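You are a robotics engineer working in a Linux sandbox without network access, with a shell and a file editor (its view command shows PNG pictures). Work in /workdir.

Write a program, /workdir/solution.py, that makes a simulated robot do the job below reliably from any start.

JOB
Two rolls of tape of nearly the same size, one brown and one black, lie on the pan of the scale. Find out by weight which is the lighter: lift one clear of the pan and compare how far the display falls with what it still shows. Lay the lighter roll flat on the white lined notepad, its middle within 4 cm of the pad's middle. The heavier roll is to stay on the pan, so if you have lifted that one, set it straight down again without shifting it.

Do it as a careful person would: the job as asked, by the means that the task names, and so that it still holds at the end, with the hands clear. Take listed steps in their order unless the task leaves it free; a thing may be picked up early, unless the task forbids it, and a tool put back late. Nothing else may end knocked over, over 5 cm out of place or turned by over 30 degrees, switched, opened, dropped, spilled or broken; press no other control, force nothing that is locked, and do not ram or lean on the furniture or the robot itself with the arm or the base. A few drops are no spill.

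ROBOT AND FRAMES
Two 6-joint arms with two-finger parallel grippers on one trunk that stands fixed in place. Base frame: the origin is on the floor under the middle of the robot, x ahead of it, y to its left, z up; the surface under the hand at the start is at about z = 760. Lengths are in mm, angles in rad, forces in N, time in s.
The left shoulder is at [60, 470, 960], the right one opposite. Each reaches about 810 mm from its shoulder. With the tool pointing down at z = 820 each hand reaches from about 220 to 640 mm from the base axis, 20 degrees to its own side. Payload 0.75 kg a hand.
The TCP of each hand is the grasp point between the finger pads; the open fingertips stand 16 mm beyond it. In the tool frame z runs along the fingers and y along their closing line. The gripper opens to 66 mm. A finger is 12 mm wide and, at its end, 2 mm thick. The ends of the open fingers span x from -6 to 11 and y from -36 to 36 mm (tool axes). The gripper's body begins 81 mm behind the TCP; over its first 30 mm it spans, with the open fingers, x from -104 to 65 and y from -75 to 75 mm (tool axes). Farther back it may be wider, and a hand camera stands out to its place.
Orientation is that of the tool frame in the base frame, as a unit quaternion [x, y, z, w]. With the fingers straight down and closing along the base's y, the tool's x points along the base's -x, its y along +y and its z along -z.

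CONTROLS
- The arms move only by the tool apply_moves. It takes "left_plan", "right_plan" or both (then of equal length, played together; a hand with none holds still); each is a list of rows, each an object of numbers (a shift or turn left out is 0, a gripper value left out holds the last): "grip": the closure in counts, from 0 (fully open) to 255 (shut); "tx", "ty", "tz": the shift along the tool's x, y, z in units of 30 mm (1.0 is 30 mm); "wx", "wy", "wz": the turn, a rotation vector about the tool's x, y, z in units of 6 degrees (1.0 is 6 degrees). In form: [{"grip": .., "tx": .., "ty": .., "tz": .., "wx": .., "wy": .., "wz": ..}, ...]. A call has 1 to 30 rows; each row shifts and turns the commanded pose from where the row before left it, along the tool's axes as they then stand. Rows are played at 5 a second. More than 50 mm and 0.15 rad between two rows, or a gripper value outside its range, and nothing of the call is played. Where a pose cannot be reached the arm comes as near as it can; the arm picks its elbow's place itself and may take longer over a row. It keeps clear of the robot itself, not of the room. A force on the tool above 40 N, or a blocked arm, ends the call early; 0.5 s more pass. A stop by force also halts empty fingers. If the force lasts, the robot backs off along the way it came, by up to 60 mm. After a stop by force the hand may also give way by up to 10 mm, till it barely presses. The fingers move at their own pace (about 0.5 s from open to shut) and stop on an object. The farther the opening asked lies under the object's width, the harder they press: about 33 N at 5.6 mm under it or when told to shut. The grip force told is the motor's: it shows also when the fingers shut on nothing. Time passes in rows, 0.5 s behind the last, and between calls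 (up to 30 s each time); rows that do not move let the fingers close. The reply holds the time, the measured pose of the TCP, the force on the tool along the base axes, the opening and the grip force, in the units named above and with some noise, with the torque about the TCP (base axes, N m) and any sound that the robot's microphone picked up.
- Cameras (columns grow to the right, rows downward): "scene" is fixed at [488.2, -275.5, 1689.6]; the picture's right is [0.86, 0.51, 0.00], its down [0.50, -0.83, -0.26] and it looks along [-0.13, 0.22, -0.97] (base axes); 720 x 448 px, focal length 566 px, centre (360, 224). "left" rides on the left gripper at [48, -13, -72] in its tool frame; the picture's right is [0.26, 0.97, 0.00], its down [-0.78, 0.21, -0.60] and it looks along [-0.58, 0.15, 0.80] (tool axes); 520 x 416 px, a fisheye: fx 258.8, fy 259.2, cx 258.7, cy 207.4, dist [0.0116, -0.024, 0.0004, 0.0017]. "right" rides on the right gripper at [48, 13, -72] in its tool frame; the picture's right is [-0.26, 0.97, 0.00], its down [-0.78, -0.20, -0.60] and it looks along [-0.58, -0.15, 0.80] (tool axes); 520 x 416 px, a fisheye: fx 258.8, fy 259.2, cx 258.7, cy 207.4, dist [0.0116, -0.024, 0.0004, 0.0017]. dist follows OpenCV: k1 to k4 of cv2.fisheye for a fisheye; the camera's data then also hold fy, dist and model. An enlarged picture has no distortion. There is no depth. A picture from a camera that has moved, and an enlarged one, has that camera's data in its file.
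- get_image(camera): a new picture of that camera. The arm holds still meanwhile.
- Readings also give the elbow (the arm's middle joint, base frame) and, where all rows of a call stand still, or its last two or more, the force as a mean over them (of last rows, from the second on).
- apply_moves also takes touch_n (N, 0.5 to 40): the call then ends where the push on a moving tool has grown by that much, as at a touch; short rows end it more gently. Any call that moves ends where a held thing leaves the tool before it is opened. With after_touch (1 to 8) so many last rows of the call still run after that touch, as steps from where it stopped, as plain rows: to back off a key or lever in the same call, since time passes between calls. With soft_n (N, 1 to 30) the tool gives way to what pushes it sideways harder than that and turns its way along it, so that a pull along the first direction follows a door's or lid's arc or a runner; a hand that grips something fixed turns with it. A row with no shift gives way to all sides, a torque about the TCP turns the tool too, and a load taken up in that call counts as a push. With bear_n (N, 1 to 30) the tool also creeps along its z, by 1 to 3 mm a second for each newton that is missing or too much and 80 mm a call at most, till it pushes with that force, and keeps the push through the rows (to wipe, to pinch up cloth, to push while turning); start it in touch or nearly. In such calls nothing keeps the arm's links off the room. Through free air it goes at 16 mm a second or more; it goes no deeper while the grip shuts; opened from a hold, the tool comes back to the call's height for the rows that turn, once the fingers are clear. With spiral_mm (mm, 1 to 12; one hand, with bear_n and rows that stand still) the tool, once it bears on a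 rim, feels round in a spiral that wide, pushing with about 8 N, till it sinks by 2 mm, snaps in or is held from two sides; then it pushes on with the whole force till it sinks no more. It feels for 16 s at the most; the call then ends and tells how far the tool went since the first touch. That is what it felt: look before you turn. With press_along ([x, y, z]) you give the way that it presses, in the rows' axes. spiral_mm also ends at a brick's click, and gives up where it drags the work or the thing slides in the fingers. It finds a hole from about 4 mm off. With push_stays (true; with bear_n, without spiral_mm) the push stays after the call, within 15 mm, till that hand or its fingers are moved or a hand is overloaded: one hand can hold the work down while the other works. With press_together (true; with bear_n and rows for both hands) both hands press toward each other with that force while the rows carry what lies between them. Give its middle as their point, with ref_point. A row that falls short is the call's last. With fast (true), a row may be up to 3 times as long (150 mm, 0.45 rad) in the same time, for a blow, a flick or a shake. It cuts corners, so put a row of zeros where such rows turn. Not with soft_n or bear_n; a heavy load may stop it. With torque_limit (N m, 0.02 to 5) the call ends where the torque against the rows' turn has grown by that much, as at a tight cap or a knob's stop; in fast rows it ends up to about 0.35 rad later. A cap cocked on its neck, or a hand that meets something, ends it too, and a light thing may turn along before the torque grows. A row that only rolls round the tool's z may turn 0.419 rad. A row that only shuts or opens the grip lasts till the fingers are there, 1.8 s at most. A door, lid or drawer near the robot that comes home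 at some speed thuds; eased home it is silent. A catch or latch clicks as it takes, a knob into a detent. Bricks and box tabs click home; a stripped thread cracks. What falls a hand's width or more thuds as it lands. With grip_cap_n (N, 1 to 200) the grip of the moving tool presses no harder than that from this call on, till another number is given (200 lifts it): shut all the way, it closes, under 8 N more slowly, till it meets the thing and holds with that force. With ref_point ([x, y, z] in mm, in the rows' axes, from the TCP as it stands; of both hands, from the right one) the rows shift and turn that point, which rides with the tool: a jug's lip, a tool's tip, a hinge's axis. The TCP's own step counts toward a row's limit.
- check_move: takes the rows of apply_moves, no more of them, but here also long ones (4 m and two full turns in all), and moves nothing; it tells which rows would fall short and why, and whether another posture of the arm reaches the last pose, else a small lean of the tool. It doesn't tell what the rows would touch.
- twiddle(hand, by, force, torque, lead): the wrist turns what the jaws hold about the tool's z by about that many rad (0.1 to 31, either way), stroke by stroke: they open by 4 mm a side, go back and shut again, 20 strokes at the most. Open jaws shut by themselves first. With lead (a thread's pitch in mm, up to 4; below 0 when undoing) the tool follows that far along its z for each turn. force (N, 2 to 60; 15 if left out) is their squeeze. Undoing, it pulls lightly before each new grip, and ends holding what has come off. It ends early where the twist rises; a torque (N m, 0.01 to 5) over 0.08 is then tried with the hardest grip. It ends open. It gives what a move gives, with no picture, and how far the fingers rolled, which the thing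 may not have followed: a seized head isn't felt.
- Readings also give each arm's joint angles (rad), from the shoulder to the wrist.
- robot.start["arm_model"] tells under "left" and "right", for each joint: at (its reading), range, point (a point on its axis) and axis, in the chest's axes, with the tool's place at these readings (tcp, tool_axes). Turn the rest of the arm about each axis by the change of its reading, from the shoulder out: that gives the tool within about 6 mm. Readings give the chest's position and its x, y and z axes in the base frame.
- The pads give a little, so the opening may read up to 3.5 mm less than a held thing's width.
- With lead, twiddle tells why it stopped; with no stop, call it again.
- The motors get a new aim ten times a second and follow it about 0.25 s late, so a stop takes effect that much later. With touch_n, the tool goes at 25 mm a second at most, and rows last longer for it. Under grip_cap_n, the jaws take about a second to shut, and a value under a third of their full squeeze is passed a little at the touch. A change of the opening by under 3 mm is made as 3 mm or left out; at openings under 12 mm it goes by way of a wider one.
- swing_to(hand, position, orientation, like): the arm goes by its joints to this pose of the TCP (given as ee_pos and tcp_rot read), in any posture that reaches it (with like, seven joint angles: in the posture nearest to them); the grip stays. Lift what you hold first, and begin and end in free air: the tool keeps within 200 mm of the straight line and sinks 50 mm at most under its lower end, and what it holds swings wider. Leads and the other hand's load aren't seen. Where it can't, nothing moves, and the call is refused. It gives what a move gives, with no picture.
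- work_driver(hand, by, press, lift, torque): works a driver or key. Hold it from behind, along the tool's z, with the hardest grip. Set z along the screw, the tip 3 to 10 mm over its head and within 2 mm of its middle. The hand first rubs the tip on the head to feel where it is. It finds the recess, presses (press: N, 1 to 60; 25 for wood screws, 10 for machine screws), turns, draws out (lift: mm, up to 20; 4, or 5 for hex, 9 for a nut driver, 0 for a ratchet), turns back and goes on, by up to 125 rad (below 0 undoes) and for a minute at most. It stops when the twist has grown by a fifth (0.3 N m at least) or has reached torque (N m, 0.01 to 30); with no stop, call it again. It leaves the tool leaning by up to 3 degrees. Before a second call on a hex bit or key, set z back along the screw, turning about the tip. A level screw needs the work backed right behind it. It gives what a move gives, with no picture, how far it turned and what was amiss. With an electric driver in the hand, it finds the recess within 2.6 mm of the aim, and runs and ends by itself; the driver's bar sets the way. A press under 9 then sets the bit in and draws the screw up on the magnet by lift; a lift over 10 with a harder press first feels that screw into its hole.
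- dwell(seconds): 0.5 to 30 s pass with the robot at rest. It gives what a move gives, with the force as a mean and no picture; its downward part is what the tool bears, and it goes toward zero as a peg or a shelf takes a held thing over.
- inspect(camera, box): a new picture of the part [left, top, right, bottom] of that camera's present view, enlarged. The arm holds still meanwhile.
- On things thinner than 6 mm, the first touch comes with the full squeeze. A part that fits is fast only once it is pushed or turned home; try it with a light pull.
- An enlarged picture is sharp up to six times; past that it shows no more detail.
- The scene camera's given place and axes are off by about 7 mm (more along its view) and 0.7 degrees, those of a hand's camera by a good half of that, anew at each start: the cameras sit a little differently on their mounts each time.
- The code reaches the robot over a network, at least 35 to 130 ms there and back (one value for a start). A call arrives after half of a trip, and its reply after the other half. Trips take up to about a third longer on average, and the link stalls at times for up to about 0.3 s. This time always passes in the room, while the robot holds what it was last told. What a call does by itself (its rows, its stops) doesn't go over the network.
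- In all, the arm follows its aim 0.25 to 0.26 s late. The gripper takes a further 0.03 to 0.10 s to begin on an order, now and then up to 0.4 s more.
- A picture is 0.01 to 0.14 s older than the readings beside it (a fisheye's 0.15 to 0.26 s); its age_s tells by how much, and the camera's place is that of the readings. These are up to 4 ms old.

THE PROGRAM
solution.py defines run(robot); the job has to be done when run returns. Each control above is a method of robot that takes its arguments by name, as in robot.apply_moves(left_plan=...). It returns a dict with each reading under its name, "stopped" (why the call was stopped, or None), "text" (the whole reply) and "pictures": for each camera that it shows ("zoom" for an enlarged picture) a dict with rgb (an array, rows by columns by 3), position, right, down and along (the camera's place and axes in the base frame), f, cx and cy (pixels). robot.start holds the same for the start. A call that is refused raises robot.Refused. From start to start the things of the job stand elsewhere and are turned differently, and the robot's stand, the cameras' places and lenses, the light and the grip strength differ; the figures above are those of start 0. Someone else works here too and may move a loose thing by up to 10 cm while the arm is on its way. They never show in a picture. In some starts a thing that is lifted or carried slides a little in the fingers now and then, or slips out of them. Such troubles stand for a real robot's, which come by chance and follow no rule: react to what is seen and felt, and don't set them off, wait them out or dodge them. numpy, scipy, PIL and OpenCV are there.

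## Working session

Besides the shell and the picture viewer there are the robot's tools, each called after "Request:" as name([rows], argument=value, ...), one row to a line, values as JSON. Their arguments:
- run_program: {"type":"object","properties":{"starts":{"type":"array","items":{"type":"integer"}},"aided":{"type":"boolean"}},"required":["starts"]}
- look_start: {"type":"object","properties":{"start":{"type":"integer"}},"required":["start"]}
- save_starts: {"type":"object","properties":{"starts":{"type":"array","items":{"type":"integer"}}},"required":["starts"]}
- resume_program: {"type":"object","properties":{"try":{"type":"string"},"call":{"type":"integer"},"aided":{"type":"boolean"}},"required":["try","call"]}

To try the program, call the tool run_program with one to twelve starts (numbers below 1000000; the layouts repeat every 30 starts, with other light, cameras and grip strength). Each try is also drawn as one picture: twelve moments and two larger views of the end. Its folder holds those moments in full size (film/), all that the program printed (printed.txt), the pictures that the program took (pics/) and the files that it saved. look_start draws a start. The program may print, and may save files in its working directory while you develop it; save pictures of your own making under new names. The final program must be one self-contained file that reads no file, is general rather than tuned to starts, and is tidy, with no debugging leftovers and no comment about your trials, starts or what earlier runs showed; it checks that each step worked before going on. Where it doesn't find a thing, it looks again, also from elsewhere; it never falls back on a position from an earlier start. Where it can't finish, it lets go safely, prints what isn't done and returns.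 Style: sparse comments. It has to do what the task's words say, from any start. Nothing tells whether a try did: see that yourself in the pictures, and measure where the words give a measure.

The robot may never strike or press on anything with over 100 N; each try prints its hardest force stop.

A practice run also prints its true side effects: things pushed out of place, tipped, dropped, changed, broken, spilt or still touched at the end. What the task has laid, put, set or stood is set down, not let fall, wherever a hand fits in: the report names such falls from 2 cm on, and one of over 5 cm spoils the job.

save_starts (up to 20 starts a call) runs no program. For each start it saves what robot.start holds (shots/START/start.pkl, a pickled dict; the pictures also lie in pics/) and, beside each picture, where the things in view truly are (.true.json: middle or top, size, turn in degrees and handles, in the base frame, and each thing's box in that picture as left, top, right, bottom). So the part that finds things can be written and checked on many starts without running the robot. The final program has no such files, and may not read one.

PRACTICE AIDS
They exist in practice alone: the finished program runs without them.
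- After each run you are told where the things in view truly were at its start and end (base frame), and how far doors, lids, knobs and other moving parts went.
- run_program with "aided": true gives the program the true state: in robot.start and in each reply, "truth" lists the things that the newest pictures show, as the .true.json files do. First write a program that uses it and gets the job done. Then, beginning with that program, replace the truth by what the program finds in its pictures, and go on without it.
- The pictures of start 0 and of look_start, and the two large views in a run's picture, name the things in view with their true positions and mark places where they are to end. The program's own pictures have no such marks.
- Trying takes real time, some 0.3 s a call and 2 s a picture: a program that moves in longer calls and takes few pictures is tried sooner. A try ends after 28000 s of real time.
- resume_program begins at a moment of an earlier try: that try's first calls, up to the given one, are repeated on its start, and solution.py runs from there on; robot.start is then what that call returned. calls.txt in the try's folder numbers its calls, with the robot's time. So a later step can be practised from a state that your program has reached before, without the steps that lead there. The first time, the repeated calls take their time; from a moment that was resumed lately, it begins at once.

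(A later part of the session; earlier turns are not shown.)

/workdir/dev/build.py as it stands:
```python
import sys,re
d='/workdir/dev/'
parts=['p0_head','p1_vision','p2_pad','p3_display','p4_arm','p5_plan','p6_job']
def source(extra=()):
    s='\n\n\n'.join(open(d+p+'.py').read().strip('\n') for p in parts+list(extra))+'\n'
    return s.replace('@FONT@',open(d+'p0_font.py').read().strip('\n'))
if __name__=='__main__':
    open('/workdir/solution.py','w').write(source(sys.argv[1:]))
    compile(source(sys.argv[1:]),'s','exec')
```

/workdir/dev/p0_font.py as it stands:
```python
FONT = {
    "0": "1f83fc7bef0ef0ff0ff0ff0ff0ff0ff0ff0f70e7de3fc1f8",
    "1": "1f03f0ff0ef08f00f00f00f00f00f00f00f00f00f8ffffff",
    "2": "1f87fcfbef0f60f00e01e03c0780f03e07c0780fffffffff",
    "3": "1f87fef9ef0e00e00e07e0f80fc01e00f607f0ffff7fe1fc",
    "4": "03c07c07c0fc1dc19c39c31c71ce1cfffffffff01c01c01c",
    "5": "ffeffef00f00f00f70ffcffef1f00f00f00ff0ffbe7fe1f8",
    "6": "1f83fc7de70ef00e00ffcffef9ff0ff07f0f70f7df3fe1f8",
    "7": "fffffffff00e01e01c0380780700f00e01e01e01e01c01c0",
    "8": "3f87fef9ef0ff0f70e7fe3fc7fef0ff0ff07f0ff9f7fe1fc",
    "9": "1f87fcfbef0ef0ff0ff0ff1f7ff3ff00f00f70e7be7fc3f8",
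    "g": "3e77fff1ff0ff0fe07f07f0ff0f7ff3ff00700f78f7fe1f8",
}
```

Request:
run_program(starts=[7,9,10,13,15,16,17,18,20,21], aided=true)

```text
start 7: the program ran to its end; ended at 93 s after 56 calls; force stops 0; side effects: spare tape tipped; spare tape was dropped, not set down; picture: runs/022_start7/film.png
truly, at the start (base frame, mm): brown parcel tape middle [590.0, -167.0, 889.0], turned -90.0 degrees; dispatch pad middle [429.0, 20.0, 764.0], turned 19.0 degrees; parcel scale tare button middle [446.0, -307.0, 824.0], slid to -0.0 (shut 0.0, open 2.0); duct tape middle [590.0, -327.0, 889.0], turned -90.0 degrees; parcel scale middle [590.0, -247.0, 970.0], turned -90.0 degrees; amber parcel tape middle [418.0, 329.0, 782.0], turned -90.0 degrees
truly, at the end (base frame, mm): brown parcel tape middle [479.0, -54.0, 820.0], turned -113.0 degrees; dispatch pad middle [429.0, 20.0, 764.0], turned 19.0 degrees; yellow parcel tape middle [436.0, 434.0, 784.0], turned -90.0 degrees; white ballpoint pen middle [482.0, 491.0, 766.0], turned -93.0 degrees; parcel scale tare button middle [446.0, -307.0, 824.0], slid to -0.0 (shut 0.0, open 2.0); amber parcel tape middle [418.0, 329.0, 782.0], turned -90.0 degrees; black divider board middle [572.0, 397.0, 835.0], turned -111.0 degrees; duct tape middle [590.0, -327.0, 889.0], turned -90.0 degrees; mat grip pack middle [571.0, 390.0, 776.0], turned -93.0 degrees
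truly, parts that move: parcel scale tare button slides from 0 (shut) to 2 (open) mm: -0 at the start, -0 to -0 on the way, -0 at the end; top drawer unit drawer slides from 0 (shut) to 455 (open) mm: 0 at the start, 0 to 0 on the way, 0 at the end
The brown roll weighs 200 g and the black roll 240 g.
Not done: the brown roll was not found lying flat.

start 9: the program ran to its end; ended at 84 s after 59 calls; force stops 0; side effects: spare tape tipped; picture: runs/022_start9/film.png
truly, at the start (base frame, mm): brown parcel tape middle [490.0, -218.0, 889.0], turned -90.0 degrees; dispatch pad middle [347.0, -34.0, 764.0], turned 106.0 degrees; amber parcel tape middle [318.0, 279.0, 782.0], turned -90.0 degrees; parcel scale tare button middle [346.0, -358.0, 824.0], slid to -0.0 (shut 0.0, open 2.0); shipping label middle [505.0, 65.0, 761.0], its own corners [[464.0, 2.0, 761.0], [540.0, -2.0, 761.0], [546.0, 128.0, 761.0], [470.0, 132.0, 761.0]], 100% lying open; duct tape middle [490.0, -378.0, 889.0], turned -90.0 degrees; mat grip pack middle [463.0, 251.0, 776.0], turned -93.0 degrees; parcel scale middle [490.0, -298.0, 970.0], turned -90.0 degrees; mat grip pack middle [459.0, 251.0, 768.0], turned -93.0 degrees; mat grip pack middle [461.0, 296.0, 776.0], turned -93.0 degrees; black divider board middle [472.0, 347.0, 835.0], turned -112.0 degrees; mat grip pack middle [469.0, 295.0, 768.0], turned -93.0 degrees; yellow parcel tape middle [336.0, 384.0, 784.0], turned -90.0 degrees; black grip box middle [497.0, 317.0, 797.0], turned -93.0 degrees
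truly, at the end (base frame, mm): brown parcel tape middle [335.0, -34.0, 792.0], turned 98.0 degrees; dispatch pad middle [346.0, -34.0, 764.0], turned 106.0 degrees; parcel scale tare button middle [346.0, -358.0, 824.0], slid to -0.0 (shut 0.0, open 2.0); duct tape middle [490.0, -378.0, 889.0], turned -90.0 degrees; yellow parcel tape middle [336.0, 384.0, 784.0], turned -90.0 degrees; black divider board middle [472.0, 347.0, 835.0], turned -112.0 degrees; parcel scale middle [490.0, -298.0, 970.0], turned -90.0 degrees; amber parcel tape middle [318.0, 279.0, 782.0], turned -90.0 degrees; mat grip pack middle [471.0, 340.0, 776.0], turned -93.0 degrees; mat grip pack middle [467.0, 340.0, 768.0], turned -93.0 degrees; mat grip pack middle [461.0, 296.0, 776.0], turned -93.0 degrees; black grip box middle [497.0, 317.0, 797.0], turned -93.0 degrees
truly, parts that move: parcel scale tare button slides from 0 (shut) to 2 (open) mm: -0 at the start, -0 to -0 on the way, -0 at the end
The brown roll weighs 200 g and the black roll 240 g.
The brown roll lies 13 mm from the notepad's middle.
The black roll lies on the pan.

start 10: the program ran to its end; ended at 98 s after 72 calls; force stops 0; side effects: spare tape tipped; picture: runs/022_start10/film.png
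truly, at the start (base frame, mm): brown parcel tape middle [490.0, -296.0, 889.0], turned -90.0 degrees; dispatch pad middle [414.0, -55.0, 764.0], turned 20.0 degrees; duct tape middle [490.0, -456.0, 889.0], turned -90.0 degrees; shipping label middle [505.0, 115.0, 761.0], its own corners [[464.0, 52.0, 761.0], [540.0, 48.0, 761.0], [546.0, 178.0, 761.0], [470.0, 182.0, 761.0]], 100% lying open; parcel scale tare button middle [346.0, -436.0, 824.0], slid to -0.0 (shut 0.0, open 2.0); parcel scale middle [490.0, -376.0, 970.0], turned -90.0 degrees; amber parcel tape middle [318.0, 329.0, 782.0], turned -90.0 degrees; mat grip pack middle [463.0, 301.0, 776.0], turned -93.0 degrees
truly, at the end (base frame, mm): brown parcel tape middle [403.0, -55.0, 792.0], turned 78.0 degrees; dispatch pad middle [414.0, -55.0, 764.0], turned 20.0 degrees; parcel scale tare button middle [346.0, -436.0, 824.0], slid to -0.0 (shut 0.0, open 2.0); duct tape middle [490.0, -456.0, 889.0], turned -90.0 degrees; yellow parcel tape middle [336.0, 434.0, 784.0], turned -90.0 degrees; amber parcel tape middle [318.0, 329.0, 782.0], turned -90.0 degrees; parcel scale middle [490.0, -376.0, 970.0], turned -90.0 degrees; mat grip pack middle [461.0, 346.0, 776.0], turned -93.0 degrees; black grip box middle [497.0, 367.0, 797.0], turned -93.0 degrees; mat grip pack middle [469.0, 345.0, 768.0], turned -93.0 degrees; mat grip pack middle [463.0, 301.0, 776.0], turned -93.0 degrees
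truly, parts that move: parcel scale tare button slides from 0 (shut) to 2 (open) mm: -0 at the start, -0 to -0 on the way, -0 at the end; stapler arm turns from 0 (shut) to 9 (open) degrees: -0 at the start, -0 to -0 on the way, -0 at the end
The brown roll weighs 200 g and the black roll 240 g.
The brown roll lies 12 mm from the notepad's middle.
The black roll lies on the pan.

start 13: the program ran to its end; ended at 116 s after 91 calls; force stops 0; side effects: box divider was pushed out of place; spare tape was dropped, not set down; picture: runs/022_start13/film.png
truly, at the start (base frame, mm): brown parcel tape middle [440.0, -69.0, 889.0], turned -90.0 degrees; dispatch pad middle [310.0, 141.0, 764.0], turned -90.0 degrees; black divider board middle [422.0, 397.0, 835.0], turned -112.0 degrees; mat grip pack middle [413.0, 301.0, 776.0], turned -93.0 degrees; duct tape middle [440.0, -229.0, 889.0], turned -90.0 degrees; mat grip pack middle [409.0, 301.0, 768.0], turned -93.0 degrees; parcel scale tare button middle [296.0, -209.0, 824.0], slid to -0.0 (shut 0.0, open 2.0); amber parcel tape middle [268.0, 329.0, 782.0], turned -90.0 degrees; mat grip pack middle [411.0, 346.0, 776.0], turned -93.0 degrees; parcel scale middle [440.0, -149.0, 970.0], turned -90.0 degrees; mat grip pack middle [419.0, 345.0, 768.0], turned -93.0 degrees; black grip box middle [447.0, 367.0, 797.0], turned -93.0 degrees; shipping label middle [455.0, 115.0, 761.0], its own corners [[414.0, 52.0, 761.0], [490.0, 48.0, 761.0], [496.0, 178.0, 761.0], [420.0, 182.0, 761.0]], 100% lying open; mat grip pack middle [421.0, 390.0, 776.0], turned -93.0 degrees; mat grip pack middle [417.0, 390.0, 768.0], turned -93.0 degrees; orange crayon marker middle [509.0, 356.0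, 774.0], turned 177.0 degrees
truly, at the end (base frame, mm): brown parcel tape middle [397.0, 209.0, 789.0], turned -87.0 degrees; dispatch pad middle [310.0, 141.0, 764.0], turned -90.0 degrees; black divider board middle [441.0, 385.0, 813.0], turned -104.0 degrees; amber parcel tape middle [268.0, 329.0, 782.0], turned -90.0 degrees; mat grip pack middle [434.0, 380.0, 776.0], turned -91.0 degrees; black grip box middle [461.0, 359.0, 797.0], turned -91.0 degrees; mat grip pack middle [425.0, 336.0, 776.0], turned -91.0 degrees; mat grip pack middle [433.0, 336.0, 768.0], turned -91.0 degrees; duct tape middle [440.0, -229.0, 889.0], turned -90.0 degrees; mat grip pack middle [425.0, 294.0, 776.0], turned -91.0 degrees; mat grip pack middle [421.0, 294.0, 768.0], turned -92.0 degrees; parcel scale tare button middle [296.0, -209.0, 824.0], slid to -0.0 (shut 0.0, open 2.0); orange crayon marker middle [521.0, 351.0, 775.0], turned 177.0 degrees; grey doormat middle [519.0, 806.0, 775.0], its own corners [[134.0, 1101.0, 730.0], [130.0, 583.0, 731.0], [913.0, 526.0, 778.0], [929.0, 1011.0, 778.0]], 100% lying open
truly, parts that move: parcel scale tare button slides from 0 (shut) to 2 (open) mm: -0 at the start, -0 to -0 on the way, -0 at the end
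The brown roll weighs 200 g and the black roll 240 g.
Not done: the brown roll is not in the middle of the notepad.

start 15: the program ran to its end; ended at 94 s after 66 calls; force stops 0; side effects: none; picture: runs/022_start15/film.png
truly, at the start (base frame, mm): brown parcel tape middle [440.0, -160.0, 889.0], turned -90.0 degrees; dispatch pad middle [310.0, 50.0, 764.0], turned -90.0 degrees; duct tape middle [440.0, -320.0, 889.0], turned -90.0 degrees; parcel scale middle [440.0, -240.0, 970.0], turned -90.0 degrees; parcel scale tare button middle [296.0, -300.0, 824.0], slid to -0.0 (shut 0.0, open 2.0); shipping label middle [455.0, 65.0, 761.0], its own corners [[414.0, 2.0, 761.0], [490.0, -2.0, 761.0], [496.0, 128.0, 761.0], [420.0, 132.0, 761.0]], 100% lying open; amber parcel tape middle [268.0, 279.0, 782.0], turned -90.0 degrees; mat grip pack middle [413.0, 251.0, 776.0], turned -93.0 degrees; mat grip pack middle [411.0, 296.0, 776.0], turned -93.0 degrees; black divider board middle [422.0, 347.0, 835.0], turned -111.0 degrees; mat grip pack middle [419.0, 295.0, 768.0], turned -93.0 degrees; black grip box middle [447.0, 317.0, 797.0], turned -93.0 degrees; mat grip pack middle [421.0, 340.0, 776.0], turned -93.0 degrees; mat grip pack middle [417.0, 340.0, 768.0], turned -93.0 degrees; yellow parcel tape middle [286.0, 384.0, 784.0], turned -90.0 degrees; orange crayon marker middle [509.0, 306.0, 774.0], turned 177.0 degrees
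truly, at the end (base frame, mm): brown parcel tape middle [309.0, 53.0, 792.0], turned -33.0 degrees; dispatch pad middle [311.0, 50.0, 764.0], turned -89.0 degrees; yellow parcel tape middle [286.0, 384.0, 784.0], turned -90.0 degrees; duct tape middle [440.0, -320.0, 889.0], turned -90.0 degrees; black divider board middle [422.0, 347.0, 835.0], turned -111.0 degrees; parcel scale tare button middle [296.0, -300.0, 824.0], slid to -0.0 (shut 0.0, open 2.0); mat grip pack middle [421.0, 340.0, 776.0], turned -93.0 degrees; amber parcel tape middle [268.0, 279.0, 782.0], turned -90.0 degrees; black grip box middle [447.0, 317.0, 797.0], turned -93.0 degrees; mat grip pack middle [411.0, 296.0, 776.0], turned -93.0 degrees; grey doormat middle [518.0, 757.0, 775.0], its own corners [[134.0, 1051.0, 730.0], [130.0, 533.0, 731.0], [913.0, 476.0, 778.0], [929.0, 961.0, 778.0]], 100% lying open; mat grip pack middle [419.0, 295.0, 768.0], turned -93.0 degrees; grey doormat middle [527.0, 753.0, 770.0], its own corners [[140.0, 1048.0, 729.0], [135.0, 530.0, 729.0], [919.0, 475.0, 773.0], [936.0, 960.0, 773.0]], 100% lying open; parcel scale middle [440.0, -240.0, 970.0], turned -90.0 degrees; mat grip pack middle [413.0, 251.0, 776.0], turned -93.0 degrees
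truly, parts that move: parcel scale tare button slides from 0 (shut) to 2 (open) mm: -0 at the start, -0 to -0 on the way, -0 at the end
The brown roll weighs 200 g and the black roll 240 g.
The brown roll lies 5 mm from the notepad's middle.
The black roll lies on the pan.

start 16: the program ran to its end; ended at 93 s after 69 calls; force stops 0; side effects: spare tape was dropped, not set down; picture: runs/022_start16/film.png
truly, at the start (base frame, mm): brown parcel tape middle [440.0, -137.0, 889.0], turned -90.0 degrees; dispatch pad middle [310.0, 73.0, 764.0], turned -90.0 degrees; duct tape middle [440.0, -297.0, 889.0], turned -90.0 degrees; parcel scale middle [440.0, -217.0, 970.0], turned -90.0 degrees; parcel scale tare button middle [296.0, -277.0, 824.0], slid to -0.0 (shut 0.0, open 2.0); amber parcel tape middle [268.0, 279.0, 782.0], turned -90.0 degrees; mat grip pack middle [413.0, 251.0, 776.0], turned -93.0 degrees; shipping label middle [455.0, 65.0, 761.0], its own corners [[414.0, 2.0, 761.0], [490.0, -2.0, 761.0], [496.0, 128.0, 761.0], [420.0, 132.0, 761.0]], 100% lying open; black divider board middle [422.0, 347.0, 835.0], turned -112.0 degrees; mat grip pack middle [411.0, 296.0, 776.0], turned -93.0 degrees; mat grip pack middle [419.0, 295.0, 768.0], turned -93.0 degrees; black grip box middle [447.0, 317.0, 797.0], turned -93.0 degrees; yellow parcel tape middle [286.0, 384.0, 784.0], turned -90.0 degrees; mat grip pack middle [421.0, 340.0, 776.0], turned -93.0 degrees; mat grip pack middle [417.0, 340.0, 768.0], turned -93.0 degrees
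truly, at the end (base frame, mm): brown parcel tape middle [312.0, 86.0, 792.0], turned -52.0 degrees; dispatch pad middle [311.0, 73.0, 764.0], turned -90.0 degrees; yellow parcel tape middle [286.0, 384.0, 784.0], turned -90.0 degrees; black divider board middle [422.0, 347.0, 835.0], turned -112.0 degrees; duct tape middle [440.0, -297.0, 889.0], turned -90.0 degrees; parcel scale tare button middle [296.0, -277.0, 824.0], slid to -0.0 (shut 0.0, open 2.0); mat grip pack middle [421.0, 340.0, 776.0], turned -93.0 degrees; mat grip pack middle [417.0, 340.0, 768.0], turned -93.0 degrees; amber parcel tape middle [268.0, 279.0, 782.0], turned -90.0 degrees; black grip box middle [447.0, 317.0, 797.0], turned -93.0 degrees; mat grip pack middle [411.0, 296.0, 776.0], turned -93.0 degrees; mat grip pack middle [419.0, 295.0, 768.0], turned -93.0 degrees; grey doormat middle [519.0, 756.0, 775.0], its own corners [[134.0, 1051.0, 730.0], [130.0, 533.0, 731.0], [913.0, 476.0, 778.0], [929.0, 961.0, 778.0]], 100% lying open; grey doormat middle [527.0, 752.0, 770.0], its own corners [[141.0, 1048.0, 729.0], [135.0, 530.0, 729.0], [919.0, 475.0, 773.0], [937.0, 960.0, 773.0]], 100% lying open; mat grip pack middle [413.0, 251.0, 776.0], turned -93.0 degrees; small white box middle [577.0, 393.0, 774.0], turned -94.0 degrees
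truly, parts that move: parcel scale tare button slides from 0 (shut) to 2 (open) mm: -0 at the start, -0 to -0 on the way, -0 at the end
The brown roll weighs 200 g and the black roll 240 g.
The brown roll lies 12 mm from the notepad's middle.
The black roll lies on the pan.

start 17: the program ran to its end; ended at 95 s after 67 calls; force stops 0; side effects: none; picture: runs/022_start17/film.png
truly, at the start (base frame, mm): brown parcel tape middle [540.0, -123.0, 889.0], turned -90.0 degrees; dispatch pad middle [410.0, 87.0, 764.0], turned -90.0 degrees; amber parcel tape middle [368.0, 329.0, 782.0], turned -90.0 degrees; shipping label middle [555.0, 115.0, 761.0], its own corners [[514.0, 52.0, 761.0], [590.0, 48.0, 761.0], [596.0, 178.0, 761.0], [520.0, 182.0, 761.0]], 100% lying open; mat grip pack middle [513.0, 301.0, 776.0], turned -93.0 degrees; yellow parcel tape middle [386.0, 434.0, 784.0], turned -90.0 degrees; mat grip pack middle [511.0, 346.0, 776.0], turned -93.0 degrees; black divider board middle [522.0, 397.0, 835.0], turned -112.0 degrees
truly, at the end (base frame, mm): brown parcel tape middle [411.0, 88.0, 792.0], turned -52.0 degrees; dispatch pad middle [410.0, 87.0, 764.0], turned -90.0 degrees; black divider board middle [522.0, 397.0, 835.0], turned -112.0 degrees; amber parcel tape middle [368.0, 329.0, 782.0], turned -90.0 degrees; parcel scale tare button middle [396.0, -263.0, 824.0], slid to -0.0 (shut 0.0, open 2.0); mat grip pack middle [521.0, 390.0, 776.0], turned -93.0 degrees; duct tape middle [540.0, -283.0, 889.0], turned -90.0 degrees; mat grip pack middle [511.0, 346.0, 776.0], turned -93.0 degrees; black grip box middle [547.0, 367.0, 797.0], turned -93.0 degrees; mat grip pack middle [519.0, 345.0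, 768.0], turned -93.0 degrees
truly, parts that move: parcel scale tare button slides from 0 (shut) to 2 (open) mm: -0 at the start, -0 to -0 on the way, -0 at the end; top drawer unit drawer slides from 0 (shut) to 455 (open) mm: 0 at the start, 0 to 0 on the way, 0 at the end
The brown roll weighs 200 g and the black roll 240 g.
The brown roll lies 3 mm from the notepad's middle.
The black roll lies on the pan.

start 18: the program ran to its end; ended at 94 s after 70 calls; force stops 0; side effects: spare tape tipped; picture: runs/022_start18/film.png
truly, at the start (base frame, mm): brown parcel tape middle [440.0, -109.0, 889.0], turned -90.0 degrees; dispatch pad middle [310.0, 101.0, 764.0], turned -90.0 degrees; amber parcel tape middle [268.0, 279.0, 782.0], turned -90.0 degrees; shipping label middle [455.0, 65.0, 761.0], its own corners [[414.0, 2.0, 761.0], [490.0, -2.0, 761.0], [496.0, 128.0, 761.0], [420.0, 132.0, 761.0]], 100% lying open; mat grip pack middle [413.0, 251.0, 776.0], turned -93.0 degrees; black divider board middle [422.0, 347.0, 835.0], turned -111.0 degrees; mat grip pack middle [411.0, 296.0, 776.0], turned -93.0 degrees; black grip box middle [447.0, 317.0, 797.0], turned -93.0 degrees; parcel scale middle [440.0, -189.0, 970.0], turned -90.0 degrees; yellow parcel tape middle [286.0, 384.0, 784.0], turned -90.0 degrees; mat grip pack middle [421.0, 340.0, 776.0], turned -93.0 degrees; parcel scale tare button middle [296.0, -249.0, 824.0], slid to -0.0 (shut 0.0, open 2.0); orange crayon marker middle [509.0, 306.0, 774.0], turned 177.0 degrees; duct tape middle [440.0, -269.0, 889.0], turned -90.0 degrees
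truly, at the end (base frame, mm): brown parcel tape middle [306.0, 98.0, 792.0], turned 86.0 degrees; dispatch pad middle [310.0, 101.0, 764.0], turned -90.0 degrees; yellow parcel tape middle [286.0, 384.0, 784.0], turned -90.0 degrees; black divider board middle [421.0, 348.0, 835.0], turned -112.0 degrees; duct tape middle [440.0, -269.0, 889.0], turned -90.0 degrees; mat grip pack middle [421.0, 341.0, 776.0], turned -93.0 degrees; mat grip pack middle [417.0, 342.0, 768.0], turned -93.0 degrees; amber parcel tape middle [268.0, 279.0, 782.0], turned -90.0 degrees; parcel scale tare button middle [296.0, -249.0, 824.0], slid to -0.0 (shut 0.0, open 2.0); black grip box middle [446.0, 319.0, 797.0], turned -93.0 degrees; mat grip pack middle [410.0, 297.0, 776.0], turned -93.0 degrees; grey doormat middle [518.0, 757.0, 775.0], its own corners [[134.0, 1051.0, 730.0], [130.0, 533.0, 731.0], [913.0, 476.0, 778.0], [929.0, 961.0, 778.0]], 100% lying open; mat grip pack middle [418.0, 297.0, 768.0], turned -93.0 degrees; grey doormat middle [527.0, 753.0, 770.0], its own corners [[140.0, 1048.0, 729.0], [135.0, 530.0, 729.0], [919.0, 475.0, 773.0], [936.0, 960.0, 773.0]], 100% lying open; mat grip pack middle [412.0, 253.0, 776.0], turned -93.0 degrees
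truly, parts that move: parcel scale tare button slides from 0 (shut) to 2 (open) mm: -0 at the start, -0 to -0 on the way, -0 at the end
The brown roll weighs 200 g and the black roll 240 g.
The brown roll lies 9 mm from the notepad's middle.
The black roll lies on the pan.

start 20: the program ran to its end; ended at 96 s after 56 calls; force stops 0; side effects: spare tape tipped; spare tape was dropped, not set down; picture: runs/022_start20/film.png
truly, at the start (base frame, mm): brown parcel tape middle [490.0, -377.0, 889.0], turned -90.0 degrees; dispatch pad middle [326.0, -98.0, 764.0], turned -113.0 degrees; black divider board middle [472.0, 397.0, 835.0], turned -112.0 degrees; parcel scale tare button middle [346.0, -517.0, 824.0], slid to -0.0 (shut 0.0, open 2.0); duct tape middle [490.0, -537.0, 889.0], turned -90.0 degrees; yellow parcel tape middle [336.0, 434.0, 784.0], turned -90.0 degrees; parcel scale middle [490.0, -457.0, 970.0], turned -90.0 degrees; mat grip pack middle [470.0, 434.0, 776.0], turned -93.0 degrees; white ballpoint pen middle [383.0, 491.0, 766.0], turned -93.0 degrees; mat grip pack middle [471.0, 390.0, 776.0], turned -93.0 degrees; mat grip pack middle [467.0, 390.0, 768.0], turned -93.0 degrees; black grip box middle [497.0, 367.0, 797.0], turned -93.0 degrees; mat grip pack middle [461.0, 346.0, 776.0], turned -93.0 degrees; amber parcel tape middle [318.0, 329.0, 782.0], turned -90.0 degrees; mat grip pack middle [469.0, 345.0, 768.0], turned -93.0 degrees; white ballpoint pen middle [533.0, 472.0, 766.0], turned -91.0 degrees
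truly, at the end (base frame, mm): brown parcel tape middle [407.0, -210.0, 815.0], turned 1.0 degrees; dispatch pad middle [326.0, -98.0, 764.0], turned -113.0 degrees; parcel scale tare button middle [346.0, -517.0, 824.0], slid to -0.0 (shut 0.0, open 2.0); duct tape middle [490.0, -537.0, 889.0], turned -90.0 degrees; yellow parcel tape middle [336.0, 434.0, 784.0], turned -90.0 degrees; white ballpoint pen middle [383.0, 491.0, 766.0], turned -93.0 degrees; parcel scale middle [490.0, -457.0, 970.0], turned -90.0 degrees; black divider board middle [472.0, 397.0, 835.0], turned -112.0 degrees; amber parcel tape middle [318.0, 329.0, 782.0], turned -90.0 degrees; mat grip pack middle [471.0, 390.0, 776.0], turned -93.0 degrees; mat grip pack middle [467.0, 390.0, 768.0], turned -93.0 degrees; mat grip pack middle [461.0, 346.0, 776.0], turned -93.0 degrees; black grip box middle [497.0, 367.0, 797.0], turned -93.0 degrees; mat grip pack middle [469.0, 345.0, 768.0], turned -93.0 degrees; mat grip pack middle [463.0, 301.0, 776.0], turned -93.0 degrees
truly, parts that move: parcel scale tare button slides from 0 (shut) to 2 (open) mm: -0 at the start, -0 to -0 on the way, -0 at the end; stapler arm turns from 0 (shut) to 9 (open) degrees: -0 at the start, -0 to -0 on the way, -0 at the end
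The brown roll weighs 200 g and the black roll 240 g.
Not done: the brown roll was not found lying flat.

start 21: the program ran to its end; ended at 89 s after 62 calls; force stops 0; side effects: spare tape tipped; spare tape was dropped, not set down; picture: runs/022_start21/film.png
truly, at the start (base frame, mm): brown parcel tape middle [490.0, -112.0, 889.0], turned -90.0 degrees; dispatch pad middle [323.0, 54.0, 764.0], turned -76.0 degrees; parcel scale tare button middle [346.0, -252.0, 824.0], slid to -0.0 (shut 0.0, open 2.0); duct tape middle [490.0, -272.0, 889.0], turned -90.0 degrees; parcel scale middle [490.0, -192.0, 970.0], turned -90.0 degrees; amber parcel tape middle [318.0, 329.0, 782.0], turned -90.0 degrees; shipping label middle [505.0, 115.0, 761.0], its own corners [[464.0, 52.0, 761.0], [540.0, 48.0, 761.0], [546.0, 178.0, 761.0], [470.0, 182.0, 761.0]], 100% lying open; mat grip pack middle [463.0, 301.0, 776.0], turned -93.0 degrees
truly, at the end (base frame, mm): brown parcel tape middle [316.0, 51.0, 792.0], turned 149.0 degrees; dispatch pad middle [323.0, 54.0, 764.0], turned -75.0 degrees; yellow parcel tape middle [336.0, 434.0, 784.0], turned -90.0 degrees; black divider board middle [472.0, 397.0, 835.0], turned -112.0 degrees; amber parcel tape middle [318.0, 329.0, 782.0], turned -90.0 degrees; mat grip pack middle [471.0, 390.0, 776.0], turned -93.0 degrees; mat grip pack middle [467.0, 390.0, 768.0], turned -93.0 degrees; duct tape middle [490.0, -272.0, 889.0], turned -90.0 degrees; parcel scale tare button middle [346.0, -252.0, 824.0], slid to -0.0 (shut 0.0, open 2.0); mat grip pack middle [461.0, 346.0, 776.0], turned -93.0 degrees; black grip box middle [497.0, 367.0, 797.0], turned -93.0 degrees; mat grip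 pack middle [469.0, 345.0, 768.0], turned -93.0 degrees; mat grip pack middle [463.0, 301.0, 776.0], turned -93.0 degrees
truly, parts that move: parcel scale tare button slides from 0 (shut) to 2 (open) mm: -0 at the start, -0 to -0 on the way, -0 at the end
The brown roll weighs 200 g and the black roll 240 g.
The brown roll lies 8 mm from the notepad's middle.
The black roll lies on the pan.
```

```bash
cd /workdir; for s in 16 21; do echo == $s; sed -n '/INJECT/,$p' runs/022_start$s/log.txt | grep -E 'INJECT|^pick|^carry|^let_go|opening|!!|step gap' | sed 's/duc\[[^]]*\][0-9]*//; s/dis\[[^]]*\][0-9]*//' | cut -c1-150 | tail -22; done; echo == 13; sed -n '/INJECT/,$p' runs/022_start13/log.txt | grep -v 'step gap' | sed 's/duc\[[^]]*\][0-9]*//; s/dis\[[^]]*\][0-9]*//' | cut -c1-170 | sed -n '1,34p'
```

```text
== 16
  !! None ['heard: thud']
let_go [] bro[334, 42, 792]0  
carry -> False
pick ['brown'] bro[334, 42, 792]0  
   opening 0 19.6 [371.2  63.6 794. ] bro[333, 49, 793]1  
pick -> True
carry [] bro[332, 49, 818]2  
   step gap [ 1.1 -2.5  5.2] F [0.1, -0.2, 3.8] bro[311, 86, 822]1  
   step gap [ 1.5 -3.   6.3] F [2.4, -3.5, 5.4] bro[312, 85, 819]1  
   step gap [ 1.6 -3.1  6. ] F [1.0, -3.1, 6.1] bro[312, 85, 815]1  
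   step gap [ 2.1 -3.1  6.5] F [1.5, -3.7, 5.3] bro[312, 85, 811]1  
   step gap [ 2.1 -3.4  6.4] F [1.8, -2.6, 3.8] bro[312, 85, 807]1  
   step gap [ 1.9 -3.1  6.7] F [2.2, -3.2, 5.1] bro[312, 85, 803]1  
   step gap [ 1.6 -2.5  5.9] F [-1.7, 0.1, 4.3] bro[312, 86, 799]1  
   step gap [ 1.9 -3.3  7.2] F [1.7, -3.5, 5.2] bro[312, 85, 796]1  
   step gap [ 1.9 -3.2  8. ] F [0.5, 0.0, 7.8] bro[312, 85, 793]1  
   step gap [ 2.3 -3.9 12.2] F [-2.5, 3.8, 13.1] bro[313, 84, 793]1  
   step gap [ 3.5 -5.1 16.1] F [-4.0, 5.0, 18.9] bro[314, 83, 793]2  
   step gap [ 2.7 -4.3  4.9] F [0.6, 0.2, 1.5] bro[313, 84, 793]1  
let_go [] bro[313, 84, 793]1  
   opening 50.0 50.1 [349.3 101.  793.3] bro[312, 86, 792]0  
carry -> True
== 21
INJECT slip 0.6666666666666667
let_go [] bro[331, 24, 792]180  
carry -> False
pick ['brown'] bro[331, 24, 792]180  
   opening 0 18.9 [373.2  50.7 806.4] bro[328, 26, 792]180  
pick -> True
carry [] bro[329, 28, 815]176  
   step gap [ 0.8 -1.2  5.3] F [1.8, -3.6, 4.7] bro[316, 51, 807]175  
   step gap [ 0.8 -1.2  4.4] F [0.6, -1.4, 4.9] bro[316, 51, 802]176  
   step gap [ 1.  -1.6  4.9] F [-0.3, 0.1, 4.7] bro[316, 51, 798]176  
   step gap [ 0.9 -2.   6.6] F [-0.2, 1.7, 6.7] bro[316, 51, 796]175  
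   step gap [ 1.7 -3.   9.9] F [2.1, -0.6, 10.2] bro[316, 50, 796]176  
   step gap [ 2.7 -3.4 11. ] F [0.8, 0.7, 10.2] bro[317, 49, 794]178  
   step gap [ 3.5 -3.7 12.1] F [0.6, -0.5, 12.2] bro[318, 49, 792]180  
   step gap [ 3.8 -4.4 15.7] F [0.6, 1.3, 16.0] bro[318, 48, 792]180  
   step gap [ 3.6 -4.   4.5] F [2.4, -3.9, 0.5] bro[318, 49, 792]180  
let_go [] bro[318, 49, 792]180  
   opening 50.0 50.5 [359.8  75.8 804.2] bro[316, 51, 792]180  
carry -> True
== 13
INJECT slip 0.7583333333333333
  !! None ['heard: thud']
  t44.5 r to [252.3  96.9 995.8] err [1.8 1.3 7.3] [ 0.9 -0.4  0.2] F [-9.6, -24.1, -6.6] w 0.0 24.8 bro[394, 220, 789]5  
set_down [] bro[394, 220, 789]5  
let_go [] bro[394, 220, 789]5  
  t45.7 r to [ 254.1   98.2 1043.1] err [-0.7 -1.2  1.2]  F [-9.4, -26.0, -9.4] w 0.0 24.6 bro[394, 220, 789]5  
set_down -> False
carry -> False
  t50.9 r to [ 280.  -560.  1070.1] err [ 3.1  0.4 -1.7] [1.7 0.2 0.4] F [-6.6, 5.3, -7.7] w 0.0 25.0 bro[394, 220, 789]5  
search_roll ['brown'] bro[394, 220, 789]5  
  find_roll fixed brown None
  find_roll fixed brown (array([395.1, 225.1, 811.1]), 0.67, array([0., 0.]))
search_pad [] bro[394, 220, 789]5  
  find_pad fixed  (array([312.4, 145.3, 757.5]), np.float64(1.1), array([-0.,  0.]))
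pick ['brown'] bro[394, 220, 789]5  
approach [] bro[394, 220, 789]5  
  t55.4 l to [ 382.   291.8 1000. ] err [-2.2 -1.6 -0.9] [ 0.8  0.  -0.8] F [-9.3, 4.8, -2.3] w 50.2 0.1 bro[394, 220, 789]5  
  t56.8 l to [382.  291.8 915.1] err [-1.3 -2.  -4. ] [ 0.4  0.3 -0.4] F [-0.1, -0.9, 6.6] w 50.2 0.1 bro[394, 220, 789]5  
  find_roll hand brown (array([398. , 215.8, 812.5]), 0.74, array([-7.2,  1.4]))
  find_roll hand black None
  t58.5 l to [425.2 253.1 851.5] err [-0.2 -4.2  3.2] [-0.6 -0.1  0.2] F [-10.4, 7.4, 7.5] w 50.2 0.1 bro[394, 218, 789]5  
  find_roll hand brown (array([399. , 212.1, 814.5]), 0.76, array([-7.5,  1.1]))
approach -> -0.6314522191850767
  !! stopped in row 2 (left hand): the force on the tool changed by as much as was asked; the commanded pose now lies on the row's line, as far along as the tool got []
  t60.0 l to [426.2 249.4 798.5] err [ 0.1 -1.4 55.6] [-0.5 -0.7  0.1] F [-3.6, 2.3, 0.1] w 49.8 0.1 bro[394, 218, 789]5  
  !! stopped in row 2 (left hand): the force on the tool changed by as much as was asked; the commanded pose now lies on the row's line, as far along as the tool got []
  t61.5 l to [426.2 249.4 798.5] err [ 0.6 -1.6 55.4] [-0.7 -1.3 -0.1] F [-2.1, 1.1, 1.9] w 49.8 0.0 bro[395, 218, 789]5  
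  t62.9 l to [426.8 247.8 913.9] err [ 0.7  0.6 -0.3]  F [1.0, 0.0, -8.6] w 50.2 0.2 bro[395, 218, 789]5  
pick -> False
pick ['brown'] bro[395, 218, 789]5  
approach [] bro[395, 218, 789]5  
  t64.7 l to [387.2 279.1 918.5] err [-1.4  0.1  1.6] [-0.1 -0.1  0.1] F [11.2, -7.3, -2.8] w 50.2 0.0 bro[395, 218, 789]5  
  find_roll hand brown (array([394.4, 215.1, 818.9]), 0.8, array([-7.1,  1.7]))
  find_roll hand black None
```

```bash
cd /workdir; python3 dev/build.py dbg
```

```text
(no output)
```

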